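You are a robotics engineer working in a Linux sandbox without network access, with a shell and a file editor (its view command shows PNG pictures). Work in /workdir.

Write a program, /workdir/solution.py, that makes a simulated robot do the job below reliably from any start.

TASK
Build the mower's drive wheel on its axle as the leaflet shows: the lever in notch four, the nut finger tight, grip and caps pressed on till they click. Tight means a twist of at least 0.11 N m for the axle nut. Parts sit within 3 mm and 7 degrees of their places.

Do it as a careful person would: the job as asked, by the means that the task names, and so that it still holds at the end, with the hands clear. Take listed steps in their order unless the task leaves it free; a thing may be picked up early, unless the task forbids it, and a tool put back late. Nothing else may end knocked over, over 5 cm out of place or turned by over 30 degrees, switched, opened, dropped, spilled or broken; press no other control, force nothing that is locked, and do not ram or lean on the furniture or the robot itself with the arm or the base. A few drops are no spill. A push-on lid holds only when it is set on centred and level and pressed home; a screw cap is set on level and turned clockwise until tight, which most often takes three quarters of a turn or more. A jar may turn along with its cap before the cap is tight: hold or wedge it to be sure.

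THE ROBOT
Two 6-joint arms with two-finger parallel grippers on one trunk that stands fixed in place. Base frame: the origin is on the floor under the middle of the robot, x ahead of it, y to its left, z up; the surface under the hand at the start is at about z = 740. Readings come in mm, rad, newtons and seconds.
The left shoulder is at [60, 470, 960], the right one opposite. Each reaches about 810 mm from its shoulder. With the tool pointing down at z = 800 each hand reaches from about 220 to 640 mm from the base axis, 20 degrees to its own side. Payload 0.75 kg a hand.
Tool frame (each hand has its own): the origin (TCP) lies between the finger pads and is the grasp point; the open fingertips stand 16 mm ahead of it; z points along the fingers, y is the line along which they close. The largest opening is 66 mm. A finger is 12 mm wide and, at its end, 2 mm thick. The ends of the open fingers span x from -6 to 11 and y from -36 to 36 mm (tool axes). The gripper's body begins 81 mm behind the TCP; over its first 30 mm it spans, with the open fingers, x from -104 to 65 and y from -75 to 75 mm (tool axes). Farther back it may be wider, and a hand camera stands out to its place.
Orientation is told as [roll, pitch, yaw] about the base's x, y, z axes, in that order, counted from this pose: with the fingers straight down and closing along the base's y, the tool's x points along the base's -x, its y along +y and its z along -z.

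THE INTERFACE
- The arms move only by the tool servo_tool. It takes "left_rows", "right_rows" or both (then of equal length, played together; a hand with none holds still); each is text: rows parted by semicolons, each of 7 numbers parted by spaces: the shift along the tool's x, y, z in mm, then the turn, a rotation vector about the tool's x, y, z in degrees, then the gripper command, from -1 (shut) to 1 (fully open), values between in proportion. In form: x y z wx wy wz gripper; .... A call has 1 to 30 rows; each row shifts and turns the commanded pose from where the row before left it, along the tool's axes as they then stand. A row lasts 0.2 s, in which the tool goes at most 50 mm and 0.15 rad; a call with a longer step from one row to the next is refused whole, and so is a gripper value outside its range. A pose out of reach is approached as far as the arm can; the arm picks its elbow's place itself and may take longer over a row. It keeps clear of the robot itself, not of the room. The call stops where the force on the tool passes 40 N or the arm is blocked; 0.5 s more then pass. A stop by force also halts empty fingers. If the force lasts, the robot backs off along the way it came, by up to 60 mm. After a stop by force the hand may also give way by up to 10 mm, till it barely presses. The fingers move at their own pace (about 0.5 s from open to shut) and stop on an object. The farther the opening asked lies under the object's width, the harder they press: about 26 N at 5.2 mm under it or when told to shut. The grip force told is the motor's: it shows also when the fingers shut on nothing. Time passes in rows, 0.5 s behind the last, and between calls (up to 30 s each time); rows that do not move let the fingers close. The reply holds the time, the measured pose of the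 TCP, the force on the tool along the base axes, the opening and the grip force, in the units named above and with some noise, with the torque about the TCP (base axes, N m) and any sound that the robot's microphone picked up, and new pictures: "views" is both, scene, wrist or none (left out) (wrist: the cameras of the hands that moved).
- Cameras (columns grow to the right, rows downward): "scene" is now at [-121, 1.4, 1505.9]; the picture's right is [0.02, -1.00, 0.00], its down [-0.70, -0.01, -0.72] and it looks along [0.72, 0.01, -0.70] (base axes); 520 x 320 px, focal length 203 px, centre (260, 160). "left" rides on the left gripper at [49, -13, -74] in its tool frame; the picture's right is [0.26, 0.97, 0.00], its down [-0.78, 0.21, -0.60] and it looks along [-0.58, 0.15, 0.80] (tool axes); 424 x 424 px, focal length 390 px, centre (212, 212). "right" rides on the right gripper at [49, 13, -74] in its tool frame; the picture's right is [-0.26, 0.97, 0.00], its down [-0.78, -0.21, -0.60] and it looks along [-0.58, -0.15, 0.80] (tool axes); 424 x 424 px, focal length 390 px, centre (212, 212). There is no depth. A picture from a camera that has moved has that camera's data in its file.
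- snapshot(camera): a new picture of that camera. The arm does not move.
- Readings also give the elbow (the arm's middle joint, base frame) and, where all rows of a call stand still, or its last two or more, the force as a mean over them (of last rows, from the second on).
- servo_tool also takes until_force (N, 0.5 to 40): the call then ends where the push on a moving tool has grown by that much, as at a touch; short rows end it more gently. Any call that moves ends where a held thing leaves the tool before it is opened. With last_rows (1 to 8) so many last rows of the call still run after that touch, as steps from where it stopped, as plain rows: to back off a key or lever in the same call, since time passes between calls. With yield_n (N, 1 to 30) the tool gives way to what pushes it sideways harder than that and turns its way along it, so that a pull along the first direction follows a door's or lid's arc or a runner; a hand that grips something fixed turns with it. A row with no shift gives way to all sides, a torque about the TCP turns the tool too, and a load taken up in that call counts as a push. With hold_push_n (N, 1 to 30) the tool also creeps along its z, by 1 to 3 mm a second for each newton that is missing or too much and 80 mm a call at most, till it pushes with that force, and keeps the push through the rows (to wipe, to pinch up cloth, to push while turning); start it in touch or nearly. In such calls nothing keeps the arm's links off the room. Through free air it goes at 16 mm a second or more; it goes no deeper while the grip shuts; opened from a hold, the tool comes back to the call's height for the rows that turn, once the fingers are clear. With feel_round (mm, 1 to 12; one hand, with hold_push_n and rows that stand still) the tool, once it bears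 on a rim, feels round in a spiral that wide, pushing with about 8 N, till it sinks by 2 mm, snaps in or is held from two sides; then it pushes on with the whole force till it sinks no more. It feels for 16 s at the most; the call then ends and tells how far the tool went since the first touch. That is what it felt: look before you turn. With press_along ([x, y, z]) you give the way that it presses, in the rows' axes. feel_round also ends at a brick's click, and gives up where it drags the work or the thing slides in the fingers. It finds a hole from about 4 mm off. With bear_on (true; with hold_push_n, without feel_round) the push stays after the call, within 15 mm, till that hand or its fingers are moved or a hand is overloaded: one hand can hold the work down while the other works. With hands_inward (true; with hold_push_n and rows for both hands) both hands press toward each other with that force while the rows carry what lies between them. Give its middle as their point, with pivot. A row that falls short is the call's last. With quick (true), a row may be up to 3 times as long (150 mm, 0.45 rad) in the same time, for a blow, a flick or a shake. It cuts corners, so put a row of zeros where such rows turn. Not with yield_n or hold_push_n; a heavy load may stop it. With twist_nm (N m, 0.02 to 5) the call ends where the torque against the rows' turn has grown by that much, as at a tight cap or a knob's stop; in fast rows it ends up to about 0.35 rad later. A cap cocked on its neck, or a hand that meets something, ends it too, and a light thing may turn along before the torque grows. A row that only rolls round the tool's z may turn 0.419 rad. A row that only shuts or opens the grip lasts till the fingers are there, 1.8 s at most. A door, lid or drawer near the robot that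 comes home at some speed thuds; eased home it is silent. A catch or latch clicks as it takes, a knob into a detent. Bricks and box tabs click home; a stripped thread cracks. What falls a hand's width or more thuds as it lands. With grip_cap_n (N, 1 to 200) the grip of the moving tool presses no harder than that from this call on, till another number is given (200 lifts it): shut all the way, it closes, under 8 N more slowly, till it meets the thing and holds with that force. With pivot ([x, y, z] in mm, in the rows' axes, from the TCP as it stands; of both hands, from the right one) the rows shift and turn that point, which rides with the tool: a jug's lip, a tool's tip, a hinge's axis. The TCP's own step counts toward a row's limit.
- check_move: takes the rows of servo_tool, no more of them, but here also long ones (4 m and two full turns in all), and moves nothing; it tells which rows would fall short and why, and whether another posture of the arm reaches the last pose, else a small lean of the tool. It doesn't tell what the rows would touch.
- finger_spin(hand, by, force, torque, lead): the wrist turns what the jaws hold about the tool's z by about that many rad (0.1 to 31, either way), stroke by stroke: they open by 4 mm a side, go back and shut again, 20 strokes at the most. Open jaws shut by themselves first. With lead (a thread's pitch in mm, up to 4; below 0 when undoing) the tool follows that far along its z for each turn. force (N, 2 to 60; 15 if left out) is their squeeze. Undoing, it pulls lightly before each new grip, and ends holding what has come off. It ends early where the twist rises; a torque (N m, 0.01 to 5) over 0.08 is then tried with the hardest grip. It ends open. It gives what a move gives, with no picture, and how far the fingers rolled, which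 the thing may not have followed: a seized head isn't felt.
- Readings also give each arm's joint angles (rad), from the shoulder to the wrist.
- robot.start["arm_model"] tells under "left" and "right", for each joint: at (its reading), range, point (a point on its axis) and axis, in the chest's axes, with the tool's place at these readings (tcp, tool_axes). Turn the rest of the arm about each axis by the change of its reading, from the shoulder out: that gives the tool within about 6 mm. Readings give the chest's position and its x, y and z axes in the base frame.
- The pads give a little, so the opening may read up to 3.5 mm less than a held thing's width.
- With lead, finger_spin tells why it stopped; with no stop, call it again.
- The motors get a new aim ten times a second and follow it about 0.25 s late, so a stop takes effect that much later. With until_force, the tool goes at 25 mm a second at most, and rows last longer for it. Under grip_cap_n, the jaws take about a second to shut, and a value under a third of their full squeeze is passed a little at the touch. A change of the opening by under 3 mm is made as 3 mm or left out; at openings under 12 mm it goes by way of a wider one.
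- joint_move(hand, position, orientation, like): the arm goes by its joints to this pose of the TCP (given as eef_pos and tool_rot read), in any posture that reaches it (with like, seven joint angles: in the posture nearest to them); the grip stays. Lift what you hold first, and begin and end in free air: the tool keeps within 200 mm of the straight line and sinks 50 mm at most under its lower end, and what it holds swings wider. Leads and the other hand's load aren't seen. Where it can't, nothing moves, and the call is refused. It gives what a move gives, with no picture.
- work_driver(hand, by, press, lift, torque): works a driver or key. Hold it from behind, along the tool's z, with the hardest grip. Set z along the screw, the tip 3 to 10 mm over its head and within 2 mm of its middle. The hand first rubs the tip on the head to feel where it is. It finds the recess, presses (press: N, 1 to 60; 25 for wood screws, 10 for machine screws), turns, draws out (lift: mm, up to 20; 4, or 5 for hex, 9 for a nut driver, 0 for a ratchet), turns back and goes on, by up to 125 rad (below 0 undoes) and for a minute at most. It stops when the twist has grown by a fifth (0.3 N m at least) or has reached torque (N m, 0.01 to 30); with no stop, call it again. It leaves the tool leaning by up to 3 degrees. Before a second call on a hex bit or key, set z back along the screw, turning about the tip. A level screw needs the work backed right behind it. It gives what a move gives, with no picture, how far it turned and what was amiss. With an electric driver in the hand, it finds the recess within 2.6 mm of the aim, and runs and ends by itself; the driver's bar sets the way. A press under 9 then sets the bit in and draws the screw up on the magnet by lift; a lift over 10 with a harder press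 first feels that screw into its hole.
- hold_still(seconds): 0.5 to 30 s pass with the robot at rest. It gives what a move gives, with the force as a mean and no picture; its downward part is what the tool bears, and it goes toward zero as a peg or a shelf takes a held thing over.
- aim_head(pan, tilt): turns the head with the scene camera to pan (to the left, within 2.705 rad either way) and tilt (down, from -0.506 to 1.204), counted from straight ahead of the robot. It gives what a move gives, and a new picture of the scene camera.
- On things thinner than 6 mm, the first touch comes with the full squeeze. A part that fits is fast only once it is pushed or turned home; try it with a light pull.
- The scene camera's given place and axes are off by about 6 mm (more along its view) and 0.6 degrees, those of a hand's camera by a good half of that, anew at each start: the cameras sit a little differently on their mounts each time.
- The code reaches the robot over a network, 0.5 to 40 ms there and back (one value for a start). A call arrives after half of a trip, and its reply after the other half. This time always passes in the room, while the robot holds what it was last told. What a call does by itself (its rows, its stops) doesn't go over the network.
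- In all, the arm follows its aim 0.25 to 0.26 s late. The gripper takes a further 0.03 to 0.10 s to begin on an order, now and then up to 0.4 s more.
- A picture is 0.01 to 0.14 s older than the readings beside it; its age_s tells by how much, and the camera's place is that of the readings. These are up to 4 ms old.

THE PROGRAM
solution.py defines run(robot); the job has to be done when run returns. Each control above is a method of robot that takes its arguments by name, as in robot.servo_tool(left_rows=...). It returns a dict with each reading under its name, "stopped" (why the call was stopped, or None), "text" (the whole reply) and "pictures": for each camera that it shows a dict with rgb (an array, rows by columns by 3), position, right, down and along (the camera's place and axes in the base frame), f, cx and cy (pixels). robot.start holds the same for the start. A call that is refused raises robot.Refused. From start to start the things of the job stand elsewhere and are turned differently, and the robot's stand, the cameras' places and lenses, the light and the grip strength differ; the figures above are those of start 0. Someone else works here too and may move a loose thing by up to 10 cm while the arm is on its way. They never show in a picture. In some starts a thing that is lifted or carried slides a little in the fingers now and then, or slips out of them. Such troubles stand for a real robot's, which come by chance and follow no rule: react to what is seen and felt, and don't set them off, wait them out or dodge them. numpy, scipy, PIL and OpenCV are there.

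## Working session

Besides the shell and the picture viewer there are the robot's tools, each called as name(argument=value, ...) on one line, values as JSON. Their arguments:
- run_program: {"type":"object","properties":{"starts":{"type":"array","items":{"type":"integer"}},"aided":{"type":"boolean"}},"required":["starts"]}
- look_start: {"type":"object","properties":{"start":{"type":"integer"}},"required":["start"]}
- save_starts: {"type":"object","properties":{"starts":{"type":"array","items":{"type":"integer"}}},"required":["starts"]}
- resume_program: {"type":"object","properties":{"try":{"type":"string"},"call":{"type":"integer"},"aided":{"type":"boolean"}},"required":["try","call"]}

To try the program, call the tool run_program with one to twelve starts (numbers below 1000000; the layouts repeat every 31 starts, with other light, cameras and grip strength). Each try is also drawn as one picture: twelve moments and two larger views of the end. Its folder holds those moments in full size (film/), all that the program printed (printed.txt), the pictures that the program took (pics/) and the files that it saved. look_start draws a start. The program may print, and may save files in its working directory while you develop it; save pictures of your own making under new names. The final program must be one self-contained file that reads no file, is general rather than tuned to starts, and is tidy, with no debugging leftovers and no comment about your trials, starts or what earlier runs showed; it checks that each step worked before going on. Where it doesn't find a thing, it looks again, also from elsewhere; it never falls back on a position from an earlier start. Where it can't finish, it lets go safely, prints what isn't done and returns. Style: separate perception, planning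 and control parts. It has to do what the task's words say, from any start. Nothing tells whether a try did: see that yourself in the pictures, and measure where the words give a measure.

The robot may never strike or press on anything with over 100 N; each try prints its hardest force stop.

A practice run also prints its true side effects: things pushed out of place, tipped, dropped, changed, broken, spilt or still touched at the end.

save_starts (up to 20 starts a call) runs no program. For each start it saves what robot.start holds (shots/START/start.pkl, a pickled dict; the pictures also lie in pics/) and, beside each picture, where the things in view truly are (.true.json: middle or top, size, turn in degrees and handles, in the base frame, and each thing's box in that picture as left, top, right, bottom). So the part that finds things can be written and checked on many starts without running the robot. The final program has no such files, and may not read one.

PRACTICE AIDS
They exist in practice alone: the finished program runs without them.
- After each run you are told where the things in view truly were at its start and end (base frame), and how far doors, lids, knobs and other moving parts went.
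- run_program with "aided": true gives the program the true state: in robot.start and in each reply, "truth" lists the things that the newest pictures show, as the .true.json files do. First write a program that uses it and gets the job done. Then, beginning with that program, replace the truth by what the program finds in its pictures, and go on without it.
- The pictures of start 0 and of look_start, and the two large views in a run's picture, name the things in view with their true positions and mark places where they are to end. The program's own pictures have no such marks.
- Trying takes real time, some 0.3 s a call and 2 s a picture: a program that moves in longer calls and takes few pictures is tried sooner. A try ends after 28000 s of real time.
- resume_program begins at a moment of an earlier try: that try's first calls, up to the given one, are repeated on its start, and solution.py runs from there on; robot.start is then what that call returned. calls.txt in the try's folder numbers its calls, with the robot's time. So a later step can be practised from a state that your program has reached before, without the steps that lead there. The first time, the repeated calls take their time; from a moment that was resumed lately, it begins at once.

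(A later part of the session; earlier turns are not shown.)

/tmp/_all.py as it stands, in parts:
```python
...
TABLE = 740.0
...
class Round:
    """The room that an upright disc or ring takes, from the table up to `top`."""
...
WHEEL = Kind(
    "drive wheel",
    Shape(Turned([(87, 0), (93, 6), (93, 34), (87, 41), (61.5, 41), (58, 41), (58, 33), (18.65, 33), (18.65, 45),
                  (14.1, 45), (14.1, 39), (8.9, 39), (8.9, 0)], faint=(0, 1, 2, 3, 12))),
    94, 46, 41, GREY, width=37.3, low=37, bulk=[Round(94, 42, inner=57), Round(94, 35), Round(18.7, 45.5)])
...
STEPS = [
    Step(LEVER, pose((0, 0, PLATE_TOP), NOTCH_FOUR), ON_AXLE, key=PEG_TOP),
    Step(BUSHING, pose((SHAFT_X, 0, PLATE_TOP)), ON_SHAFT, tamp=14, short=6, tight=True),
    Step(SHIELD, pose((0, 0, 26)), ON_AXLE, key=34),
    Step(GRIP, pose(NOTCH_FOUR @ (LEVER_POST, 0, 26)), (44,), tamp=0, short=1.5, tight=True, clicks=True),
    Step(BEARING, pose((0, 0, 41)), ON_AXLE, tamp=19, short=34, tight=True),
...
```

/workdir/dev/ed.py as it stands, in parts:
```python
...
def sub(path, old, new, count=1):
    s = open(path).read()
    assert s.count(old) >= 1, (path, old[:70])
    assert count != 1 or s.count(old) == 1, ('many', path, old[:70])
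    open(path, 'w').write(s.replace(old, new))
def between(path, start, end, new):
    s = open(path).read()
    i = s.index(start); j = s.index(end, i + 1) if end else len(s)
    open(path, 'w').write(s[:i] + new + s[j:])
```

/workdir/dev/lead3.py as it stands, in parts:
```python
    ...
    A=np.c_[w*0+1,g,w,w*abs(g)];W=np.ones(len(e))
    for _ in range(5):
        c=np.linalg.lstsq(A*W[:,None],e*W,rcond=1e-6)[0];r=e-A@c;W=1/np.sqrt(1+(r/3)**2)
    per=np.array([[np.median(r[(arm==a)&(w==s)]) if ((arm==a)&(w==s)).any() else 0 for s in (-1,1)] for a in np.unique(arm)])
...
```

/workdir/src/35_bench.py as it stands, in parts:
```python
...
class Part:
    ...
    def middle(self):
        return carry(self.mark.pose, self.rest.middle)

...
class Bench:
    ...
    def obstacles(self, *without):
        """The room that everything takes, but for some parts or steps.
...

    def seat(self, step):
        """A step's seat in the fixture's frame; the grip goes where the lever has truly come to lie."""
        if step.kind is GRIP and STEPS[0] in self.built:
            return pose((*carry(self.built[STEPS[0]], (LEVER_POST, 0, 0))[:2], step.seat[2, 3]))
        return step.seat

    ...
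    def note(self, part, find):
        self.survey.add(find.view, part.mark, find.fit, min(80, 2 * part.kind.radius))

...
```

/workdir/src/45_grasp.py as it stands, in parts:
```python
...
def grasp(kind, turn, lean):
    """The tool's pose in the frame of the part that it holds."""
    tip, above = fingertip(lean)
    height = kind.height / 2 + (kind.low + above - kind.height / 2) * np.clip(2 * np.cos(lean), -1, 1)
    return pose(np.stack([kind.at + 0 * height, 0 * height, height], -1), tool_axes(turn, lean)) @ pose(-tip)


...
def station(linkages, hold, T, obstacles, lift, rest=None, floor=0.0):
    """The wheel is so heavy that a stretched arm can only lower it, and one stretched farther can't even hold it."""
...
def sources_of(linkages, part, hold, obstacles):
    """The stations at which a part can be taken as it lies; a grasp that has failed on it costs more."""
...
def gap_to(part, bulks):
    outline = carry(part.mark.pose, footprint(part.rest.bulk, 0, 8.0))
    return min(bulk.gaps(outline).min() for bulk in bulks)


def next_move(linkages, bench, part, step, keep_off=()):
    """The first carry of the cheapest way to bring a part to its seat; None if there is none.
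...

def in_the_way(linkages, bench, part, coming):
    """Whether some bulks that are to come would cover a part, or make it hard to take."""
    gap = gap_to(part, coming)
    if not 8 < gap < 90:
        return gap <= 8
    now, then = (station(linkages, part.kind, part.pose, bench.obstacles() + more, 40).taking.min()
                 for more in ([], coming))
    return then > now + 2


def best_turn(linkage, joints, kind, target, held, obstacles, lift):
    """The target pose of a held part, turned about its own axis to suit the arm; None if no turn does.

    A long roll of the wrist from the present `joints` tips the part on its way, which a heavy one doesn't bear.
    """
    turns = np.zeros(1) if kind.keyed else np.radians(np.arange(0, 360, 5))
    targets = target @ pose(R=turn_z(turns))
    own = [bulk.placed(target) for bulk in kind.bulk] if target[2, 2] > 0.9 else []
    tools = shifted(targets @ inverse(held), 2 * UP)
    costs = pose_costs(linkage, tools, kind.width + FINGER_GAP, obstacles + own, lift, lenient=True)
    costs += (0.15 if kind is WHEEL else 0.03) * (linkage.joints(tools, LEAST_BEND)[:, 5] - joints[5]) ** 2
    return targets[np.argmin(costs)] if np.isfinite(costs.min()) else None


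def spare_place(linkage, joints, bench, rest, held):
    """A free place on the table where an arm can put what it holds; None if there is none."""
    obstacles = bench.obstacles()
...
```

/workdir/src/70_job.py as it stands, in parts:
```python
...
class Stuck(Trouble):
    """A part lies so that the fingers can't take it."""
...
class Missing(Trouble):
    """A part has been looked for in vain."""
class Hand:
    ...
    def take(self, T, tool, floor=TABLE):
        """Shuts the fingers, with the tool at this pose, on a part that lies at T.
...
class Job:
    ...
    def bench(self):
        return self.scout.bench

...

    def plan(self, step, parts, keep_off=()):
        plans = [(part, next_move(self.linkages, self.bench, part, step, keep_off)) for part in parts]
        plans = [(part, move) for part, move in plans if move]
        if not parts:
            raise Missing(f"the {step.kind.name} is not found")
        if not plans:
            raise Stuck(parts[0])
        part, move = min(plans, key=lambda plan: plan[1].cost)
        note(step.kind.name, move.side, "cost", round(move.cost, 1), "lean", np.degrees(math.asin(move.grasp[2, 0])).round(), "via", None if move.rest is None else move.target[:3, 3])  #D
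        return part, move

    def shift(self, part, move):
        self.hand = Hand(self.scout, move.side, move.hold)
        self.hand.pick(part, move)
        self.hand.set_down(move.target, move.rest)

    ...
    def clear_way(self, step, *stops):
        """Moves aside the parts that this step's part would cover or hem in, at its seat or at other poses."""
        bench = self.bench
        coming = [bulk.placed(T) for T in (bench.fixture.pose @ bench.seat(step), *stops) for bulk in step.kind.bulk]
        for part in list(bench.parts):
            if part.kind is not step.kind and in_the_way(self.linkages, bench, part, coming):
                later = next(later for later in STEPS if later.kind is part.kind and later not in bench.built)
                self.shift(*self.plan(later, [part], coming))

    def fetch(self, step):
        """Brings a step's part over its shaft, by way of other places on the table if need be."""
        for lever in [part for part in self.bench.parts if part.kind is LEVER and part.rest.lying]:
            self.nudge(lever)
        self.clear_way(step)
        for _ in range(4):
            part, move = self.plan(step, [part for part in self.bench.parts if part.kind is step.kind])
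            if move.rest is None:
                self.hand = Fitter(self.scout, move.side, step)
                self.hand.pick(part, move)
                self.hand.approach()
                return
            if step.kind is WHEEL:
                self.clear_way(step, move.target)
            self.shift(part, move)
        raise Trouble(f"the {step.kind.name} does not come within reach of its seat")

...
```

View /workdir/v/b.png

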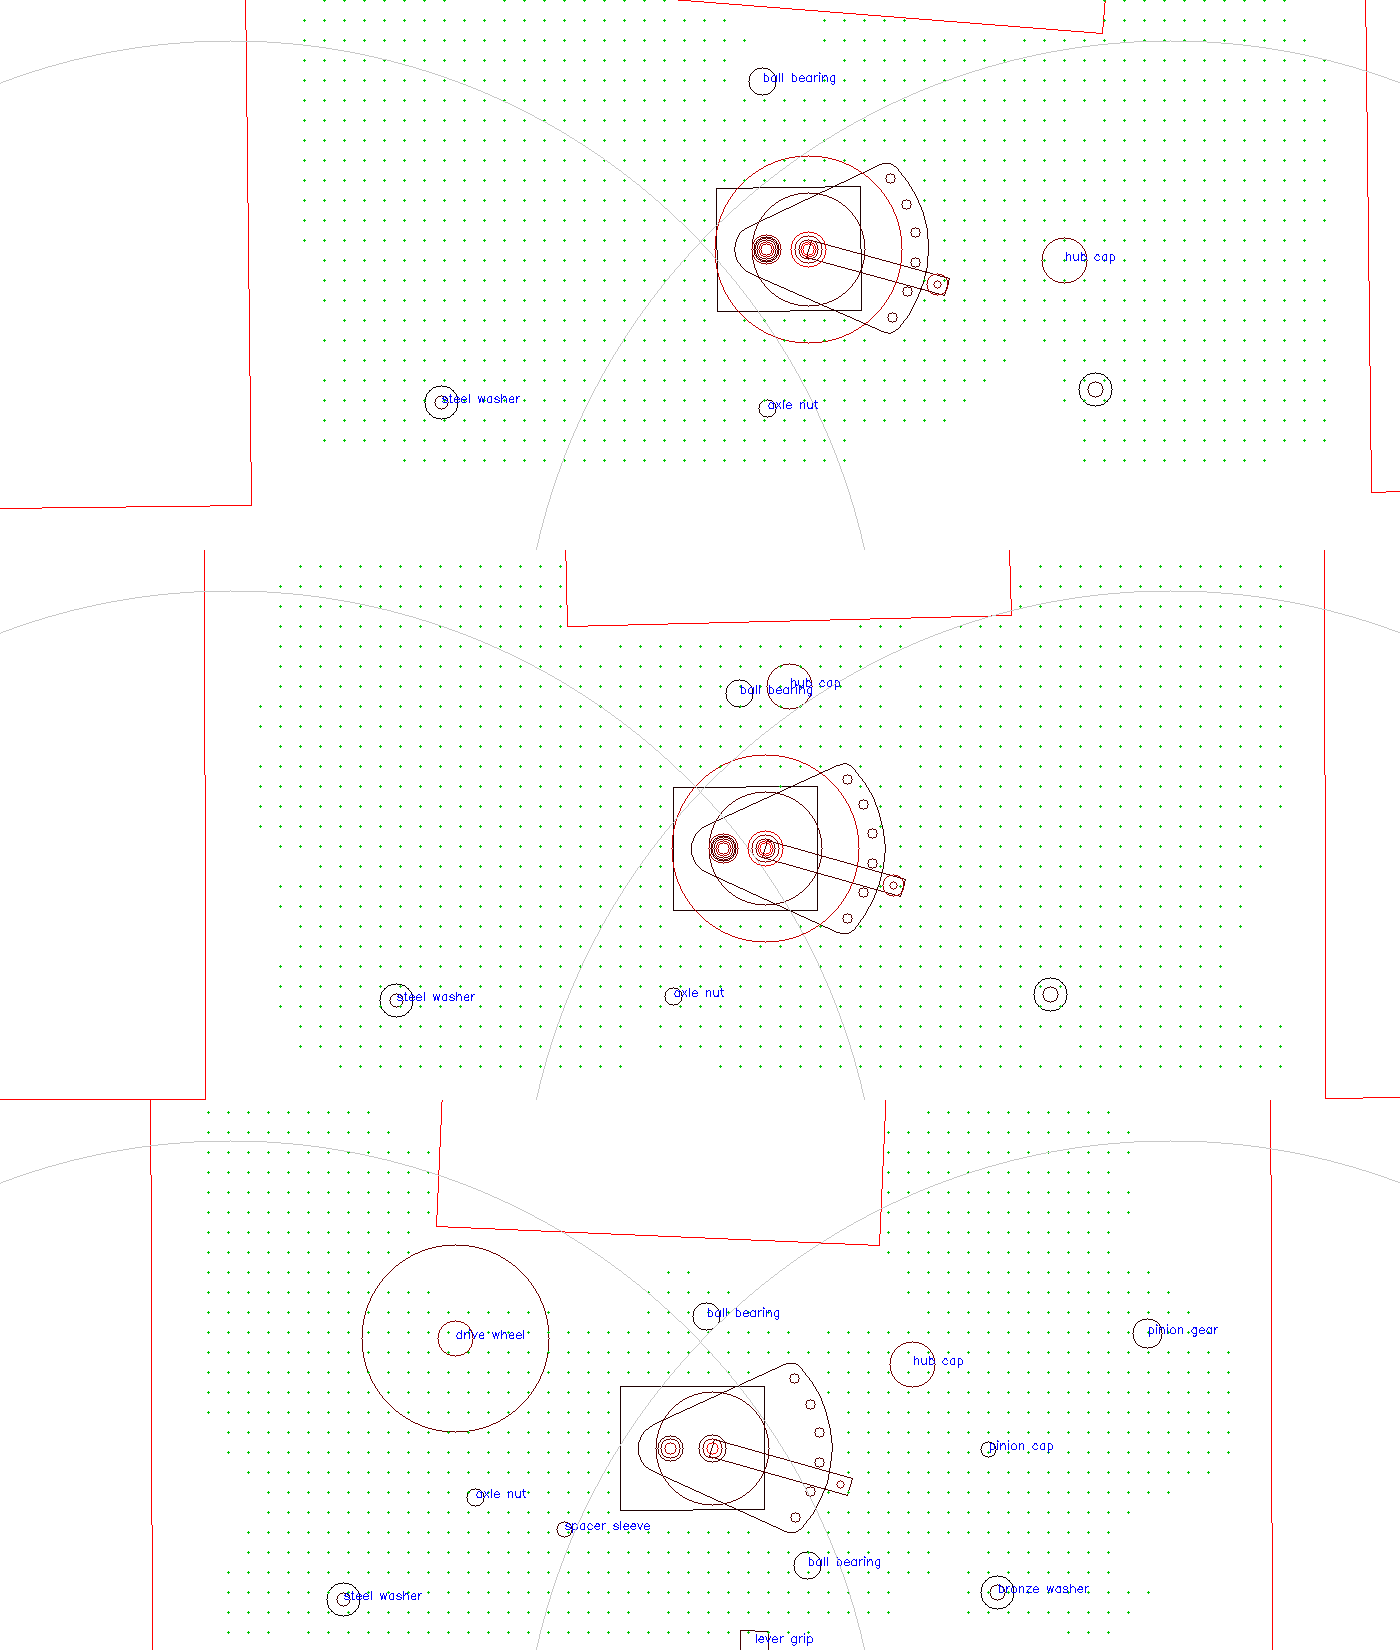

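```bash
cd /workdir && python3 - <<'E'
exec(open('/workdir/dev/ed.py').read())
between('src/45_grasp.py','def in_the_way(','def best_turn(','''def in_the_way(linkages, bench, part, coming):
    """Whether some bulks that are to come would cover a part, or make it hard to take."""
    gap = gap_to(part, coming)
    if not 8 < gap < 130:
        return gap <= 8
    for without in ([], [other for other in bench.parts if other is not part]):
        now, then = (station(linkages, part.kind, part.pose, bench.obstacles(*without) + more, 40).taking.min()
                     for more in ([], coming))
        if np.isfinite(now):
            break
    return then > now + 2


def room_making_move(linkages, bench, part, keep_off=()):
    """A neighbour but for which a part could be taken, and the move that takes it aside; None if there is none."""
    keep_off = [Round(90, TABLE + 2, part.middle[:2]), *keep_off]
    for other in [other for other in bench.parts if other is not part and gap_to(part, other.bulk) < 130]:
        sources = sources_of(linkages, part, part.kind, bench.obstacles(other))
        if any(np.isfinite(source.taking).any() for source in sources):
            move = next_move(linkages, bench, other, bench.step_for(other.kind), keep_off)
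            if move:
                return other, move
    return None


''')
sub('src/35_bench.py','''    def seat(self, step):''','''    def step_for(self, kind):
        return next(step for step in STEPS if step.kind is kind and step not in self.built)

    def seat(self, step):''')
between('src/70_job.py','    def plan(self, step','    def shift(','''    def plan(self, step, parts, keep_off=()):
        """The part to carry next, and how: the handiest of these parts, or else a neighbour that hems one in."""
        if not parts:
            raise Missing(f"the {step.kind.name} is not found")
        plans = [(part, next_move(self.linkages, self.bench, part, step, keep_off)) for part in parts]
        plan = min((plan for plan in plans if plan[1]), key=lambda plan: plan[1].cost, default=None)
        plan = plan or room_making_move(self.linkages, self.bench, parts[0], keep_off)
        if plan is None:
            raise Stuck(parts[0])
        part, move = plan; note(part.kind.name, move.side, "cost", round(move.cost, 1), "lean", np.degrees(math.asin(move.grasp[2, 0])).round(), "via", None if move.rest is None else move.target[:3, 3])  #D
        return plan

''')
between('src/70_job.py','        for part in list(bench.parts):\n            if part.kind is not step.kind','    def fetch(','''        for part in [part for part in bench.parts if part.kind is not step.kind] * 2:
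            if part in bench.parts and in_the_way(self.linkages, bench, part, coming):
                self.shift(*self.plan(bench.step_for(part.kind), [part], coming))

''')
sub('src/70_job.py','''        for _ in range(4):
            part, move = self.plan(step,''','''        for _ in range(5):
            part, move = self.plan(step,''')
sub('src/70_job.py','''            if step.kind is WHEEL:
                self.clear_way(step, move.target)
''','''            if step.kind is part.kind is WHEEL:
                self.clear_way(step, move.target)
''')
E
cat dev/ed.py; sed -n '/def plan(self, step/,/def retake(self, step, tried/p' src/70_job.py | cut -c1-150; wc -l /tmp/fuzz1.txt; grep -v "^[0-9]* ok" /tmp/fuzz1.txt | sed -E 's/(\{[^}]*\})(\1)+/\1*/g' | cut -c1-420
```

```text
import re
def sub(path, old, new, count=1):
    s = open(path).read()
    assert s.count(old) >= 1, (path, old[:70])
    assert count != 1 or s.count(old) == 1, ('many', path, old[:70])
    open(path, 'w').write(s.replace(old, new))
def between(path, start, end, new):
    s = open(path).read()
    i = s.index(start); j = s.index(end, i + 1) if end else len(s)
    open(path, 'w').write(s[:i] + new + s[j:])
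    def plan(self, step, parts, keep_off=()):
        """The part to carry next, and how: the handiest of these parts, or else a neighbour that hems one in."""
        if not parts:
            raise Missing(f"the {step.kind.name} is not found")
        plans = [(part, next_move(self.linkages, self.bench, part, step, keep_off)) for part in parts]
        plan = min((plan for plan in plans if plan[1]), key=lambda plan: plan[1].cost, default=None)
        plan = plan or room_making_move(self.linkages, self.bench, parts[0], keep_off)
        if plan is None:
            raise Stuck(parts[0])
        part, move = plan; note(part.kind.name, move.side, "cost", round(move.cost, 1), "lean", np.degrees(math.asin(move.grasp[2, 0])).round(), "via"
        return plan

    def shift(self, part, move):
        self.hand = Hand(self.scout, move.side, move.hold)
        self.hand.pick(part, move)
        self.hand.set_down(move.target, move.rest)

    def nudge(self, part):
        """Pushes a part that can't be taken as it lies, and finds it again."""
        plan = toppling_push if part.kind is LEVER and part.rest.lying else freeing_push
        choice = plan(self.linkages, self.bench, part)
        if choice is None:
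            raise Trouble(f"there is no way to push the {part.kind.name} free")
        self.hand = Hand(self.scout, choice[0], part.kind)
        self.hand.push_along(*choice[1:])
        self.hand = None
        self.bench.remove(part)
        self.scout.hunt(near=part.middle)

    def clear_way(self, step, *stops):
        """Moves aside the parts that this step's part would cover or hem in, at its seat or at other poses."""
        bench = self.bench
        coming = [bulk.placed(T) for T in (bench.fixture.pose @ bench.seat(step), *stops) for bulk in step.kind.bulk]
        for part in [part for part in bench.parts if part.kind is not step.kind] * 2:
            if part in bench.parts and in_the_way(self.linkages, bench, part, coming):
                self.shift(*self.plan(bench.step_for(part.kind), [part], coming))

    def fetch(self, step):
        """Brings a step's part over its shaft, by way of other places on the table if need be."""
        for lever in [part for part in self.bench.parts if part.kind is LEVER and part.rest.lying]:
            self.nudge(lever)
        self.clear_way(step)
        for _ in range(5):
            part, move = self.plan(step, [part for part in self.bench.parts if part.kind is step.kind])
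            if move.rest is None:
                self.hand = Fitter(self.scout, move.side, step)
                self.hand.pick(part, move)
                self.hand.approach()
                return
            if step.kind is part.kind is WHEEL:
                self.clear_way(step, move.target)
            self.shift(part, move)
        raise Trouble(f"the {step.kind.name} does not come within reach of its seat")

    def retake(self, step, tried):
44 /tmp/fuzz1.txt
114 FAIL the ball bearing could not be seated [ 501. -109.]  0:r15>lever r0 1:~r15 2:r7 3:r90>grip r44 4:r15 5:r15 6:r7 7:r15 8:r15 9:~r7>cap l0>wheel r15 10:{there is no way to take the ball bearing}* 67s
128 FAIL the ball bearing could not be seated [451. -65.]  0:r0 1:r15 2:r7 3:r44 4:l29 5:r7 6:~l29 7:~r7 8:r15 9:~l37 10:{there is no way to take the ball bearing}* 59s
142 FAIL the lever grip could not be seated [504. -16.]  0:r29 1:r37 2:r22 3:{there is no way to take the lever grip}PUSH{there is no way to take the lever grip}*PUSH{there is no way to take the lever grip}*PUSH{there is no way to take the lever grip}*PUSH{there is no way to take the lever grip}*PUSH{there is no way to take the lever grip}*PUSH{there is no way to take the lever grip} 87s
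141 FAIL the lever grip could not be seated [552.  33.]  0:r0>lever r37 1:r7>bushing l22 2:r37 3:{there is no way to take the lever grip}PUSH{there is no way to take the lever grip}*PUSH{there is no way to take the lever grip}*PUSH{there is no way to take the lever grip}*PUSH{there is no way to take the lever grip}*PUSH{there is no way to take the lever grip}*PUSH{there is no way to take the lever grip} 98s
```

```bash
cd /workdir; pgrep -af fuzz; cat /tmp/fuzz1.txt | tail -40 | head -c 5000; wc -l src/*.py; cat final.sh
```

```text
106 ok [ 446. -113.]  0:~r7>shield r22 1:r7 2:r7 3:r52 4:r22 5:r7 6:r7 7:r7 8:r7 9:r0>nut r7>nut l7(8)>wheel r15 10:l37 11:l37 12:r7 13:r7 38s
107 ok [ 505. -162.]  0:r7 1:r7 2:r7 3:r59 4:r7 5:r7 6:r7 7:r7 8:~r37 9:r7>cap l22(9)>wheel r7 10:l7>bearing r7 11:l7>washer r7 12:l22>nut r7 13:r7 35s
109 ok [457. -60.]  0:l22>lever r0 1:r7 2:r7 3:{there is no way to take the lever grip}PUSH{there is no way to take the lever grip}{there is no way to take the lever grip}PUSHr82>grip r44 4:l29 5:r15 6:l29 7:r15 8:r15 9:~l37 10:l45 11:l22 12:~r7 13:r7 44s
110 ok [ 456. -164.]  0:r7 1:r7 2:r7 3:r44 4:~r7 5:r7 6:r29 7:r7 8:r7 9:r15>cap r15>bearing r7>nut r7>cap l0(9)>wheel r0 10:r7 11:r47 12:r7 13:r7 33s
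111 ok [ 449. -120.]  0:r7>shield r0 1:r7 2:r7 3:r44 4:r7 5:r7 6:l37 7:~r22 8:~r7 9:r35>bearing l0>wheel r29 10:r7 11:l37 12:r15 13:r7 28s
112 ok [ 397. -114.]  0:r7 1:r7 2:~r7 3:r59 4:~r7 5:r15 6:l29 7:r15 8:r7 9:l37 10:l29 11:l29 12:r15 13:r7 21s
113 ok [497. -15.]  0:~r15 1:r29 2:r22 3:r44 4:r15 5:r29 6:l22 7:r29 8:r29 9:l29 10:l22 11:l22 12:l22 13:r22 20s
108 ok [402. -12.]  0:r0 1:l7 2:r7 3:~{there is no way to take the lever grip}PUSH{there is no way to take the lever grip}{there is no way to take the lever grip}PUSH{there is no way to take the lever grip}{there is no way to take the lever grip}PUSH{there is no way to take the lever grip}{there is no way to take the lever grip}PUSH{there is no way to take the lever grip}{there is no way to take the lever grip}PUSH{there is no way to take the lever grip}{there is no way to take the lever grip}PUSHr90(18)>grip r44 4:~r7 5:r15 6:l15 7:r15 8:r15 9:r22>bearing l15 10:~r7 11:l15 12:l15 13:r7 177s
115 ok [ 401. -114.]  0:r7 1:r7 2:r7 3:r82>grip r44 4:r29 5:r7 6:r22 7:r7 8:~r15 9:l37 10:l29 11:l29 12:r7 13:r7 24s
116 ok [453. -65.]  0:r0 1:r15 2:~r7 3:r44 4:~r7 5:r7 6:~l22 7:r15 8:r15 9:l37 10:l29 11:l29 12:r15 13:r7 19s
114 FAIL the ball bearing could not be seated [ 501. -109.]  0:r15>lever r0 1:~r15 2:r7 3:r90>grip r44 4:r15 5:r15 6:r7 7:r15 8:r15 9:~r7>cap l0>wheel r15 10:{there is no way to take the ball bearing}{there is no way to take the ball bearing}{there is no way to take the ball bearing}{there is no way to take the ball bearing}{there is no way to take the ball bearing}{there is no way to take the ball bearing}{there is no way to take the ball bearing}{there is no way to take the ball bearing}{there is no way to take the ball bearing}{there is no way to take the ball bearing}{there is no way to take the ball bearing}{there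 is no way to take the ball bearing} 67s
117 ok [552.  33.]  0:r15>lever r37 1:l22 2:r7>shield l29 3:r52 4:l22 5:r7>washer l22 6:l22 7:r7>gear l22 8:r7>cap l22 9:l29 10:l22 11:l22 12:l22 13:l22 40s
118 ok [504. -16.]  0:r15 1:r37 2:r7>shield r22 3:~r52 4:l22 5:r29 6:l22 7:r29 8:r29 9:l29 10:l22 11:l22 12:~r22 13:r37 20s
119 ok [ 506. -163.]  0:r7 1:r7 2:r0 3:~r44 4:r7 5:r7 6:l7>sleeve r7 7:r7 8:r7 9:r7>cap r7>bearing r22>nut l15(12)>wheel r15 10:~r7 11:l7>washer r7 12:r7 13:r7 37s
120 ok [398. -11.]  0:r15 1:r15 2:~r7 3:{there is no way to take the lever grip}PUSHr54 4:r7 5:r15 6:l15 7:r15 8:r15 9:r7>cap l15 10:l15 11:l15 12:~l22 13:r7 42s
122 ok [497. -15.]  0:r15 1:r29 2:r15 3:r54 4:~l22 5:r29 6:l22 7:r29 8:r29 9:l29 10:l22 11:l22 12:~l22 13:r22 12s
121 ok [448. -63.]  0:r29 1:r7 2:r7 3:~r82>grip r44 4:r22 5:r7 6:~l29 7:r7 8:r7 9:l37 10:l22 11:l22 12:l22 13:l29 19s
123 ok [445. -63.]  0:r0 1:l15 2:r7 3:r44 4:r7 5:r7 6:r22 7:r7 8:r7 9:l29 10:l22 11:l22 12:~l22 13:r15 16s
124 ok [ 399. -117.]  0:r7 1:r7 2:r7 3:r59 4:r15 5:r7 6:l29 7:r7 8:r7 9:l37 10:l29 11:l29 12:l29 13:r7 16s
125 ok [ 404. -115.]  0:r7 1:~r7 2:r7 3:r59 4:r22 5:r7 6:l29 7:r7 8:r7 9:l37 10:l29 11:l29 12:l29 13:r0 18s
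126 ok [399. -12.]  0:r7>shield r7>gear r0 1:r15 2:r7 3:r82>grip r44 4:r7 5:r15 6:l15 7:l7 8:r15 9:l15 10:l37 11:l15 12:l7 13:~l22 36s
127 ok [449. -69.]  0:r0 1:r15 2:r7 3:r82>grip r44 4:r7 5:r7 6:~l29 7:r7 8:r15 9:l37 10:l29 11:l29 12:l29 13:r7 22s
129 ok [453. -65.]  0:l15>lever r0 1:r15 2:r7 3:r52 4:r7 5:r15 6:l29 7:r15 8:r7 9:l37 10:l29 11:l29 12:l29 13:r7 25s
130 ok [ 446. -113.]  0:r15 1:r7 2:r7 3:~r82>grip r44 4:r7 5:r7 6:r22 7:r0 8:r22 9:l0>wheel r15 10:r7 11:l37 12:l37 13:r7 24s
128 FAIL the ball bearing could not be seated [451. -65.]  0:r0 1:r15 2:r7 3:r44 4:l29 5:r7 6:~l29 7:~r7 8:r15 9:~l37 10:{there is no way to take the ball bearing}{there is no way to take the ball bearing}{there is no way to take the ball bearing}{there is no way to take the ball bearing}{there is no way to take the ball bearing}{there is no way to take the ball bearing}{there is no way to take the ball bearing}{there is no way to take the ball bearing}{there is no way to take the ball bearing}{there is no way to take the ball bearing}{there is no way to take the ball bearing}{there is no way to take the ball bearing} 59s
132 ok [402. -12.]  0:r7>shield r0 1:l7 2:r7 3:r82>grip r44 4:l15 5:r15 6:l15 7:r15 8:r29 9:~l15 10:~l15 11:l15 12:l15 13:r7 31s
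131 ok [ 505. -162.]  0:r22 1:   122 src/00_head.py
    53 src/05_kin.py
   162 src/10_solids.py
    52 src/12_bulk.py
   251 src/14_things.py
   195 src/20_fit.py
   120 src/25_calib.py
   333 src/30_find.py
   182 src/35_bench.py
   131 src/40_plan.py
   388 src/45_grasp.py
   239 src/50_arm.py
   169 src/60_scout.py
   738 src/70_job.py
  3135 total
#!/bin/bash
# builds the tidy program into $1 (default solution.py)
cd /workdir; out=${1:-solution.py}
cat src/*.py | grep -v '  #D$' | sed -E 's/^( *)#F /\1/' | python3 -c "
import sys,re
s=sys.stdin.read()
s=re.sub(r'\n{4,}','\n\n\n',s)
s=re.sub(r'\n\n\n( +)',r'\n\n\1',s)
s=re.sub(r'\n+(# =====)',r'\n\n\n\1',s)
s=re.sub(r'([^\n])\n(class |def |@)(?<!@cache\ndef )',lambda m:m.group(0) if m.group(1) in ')es' and False else m.group(0),s)
open('$out','w').write(s.rstrip()+'\n')"
python3 -m py_compile $out && wc -l $out && grep -nE '\b(note|show|truth|peek|keep|checkpoint|resumed)\(|LAST|MOVES|PUSHES|_N\[|#D|#F' $out | grep -v 'self.note(\|def note(' | head
```

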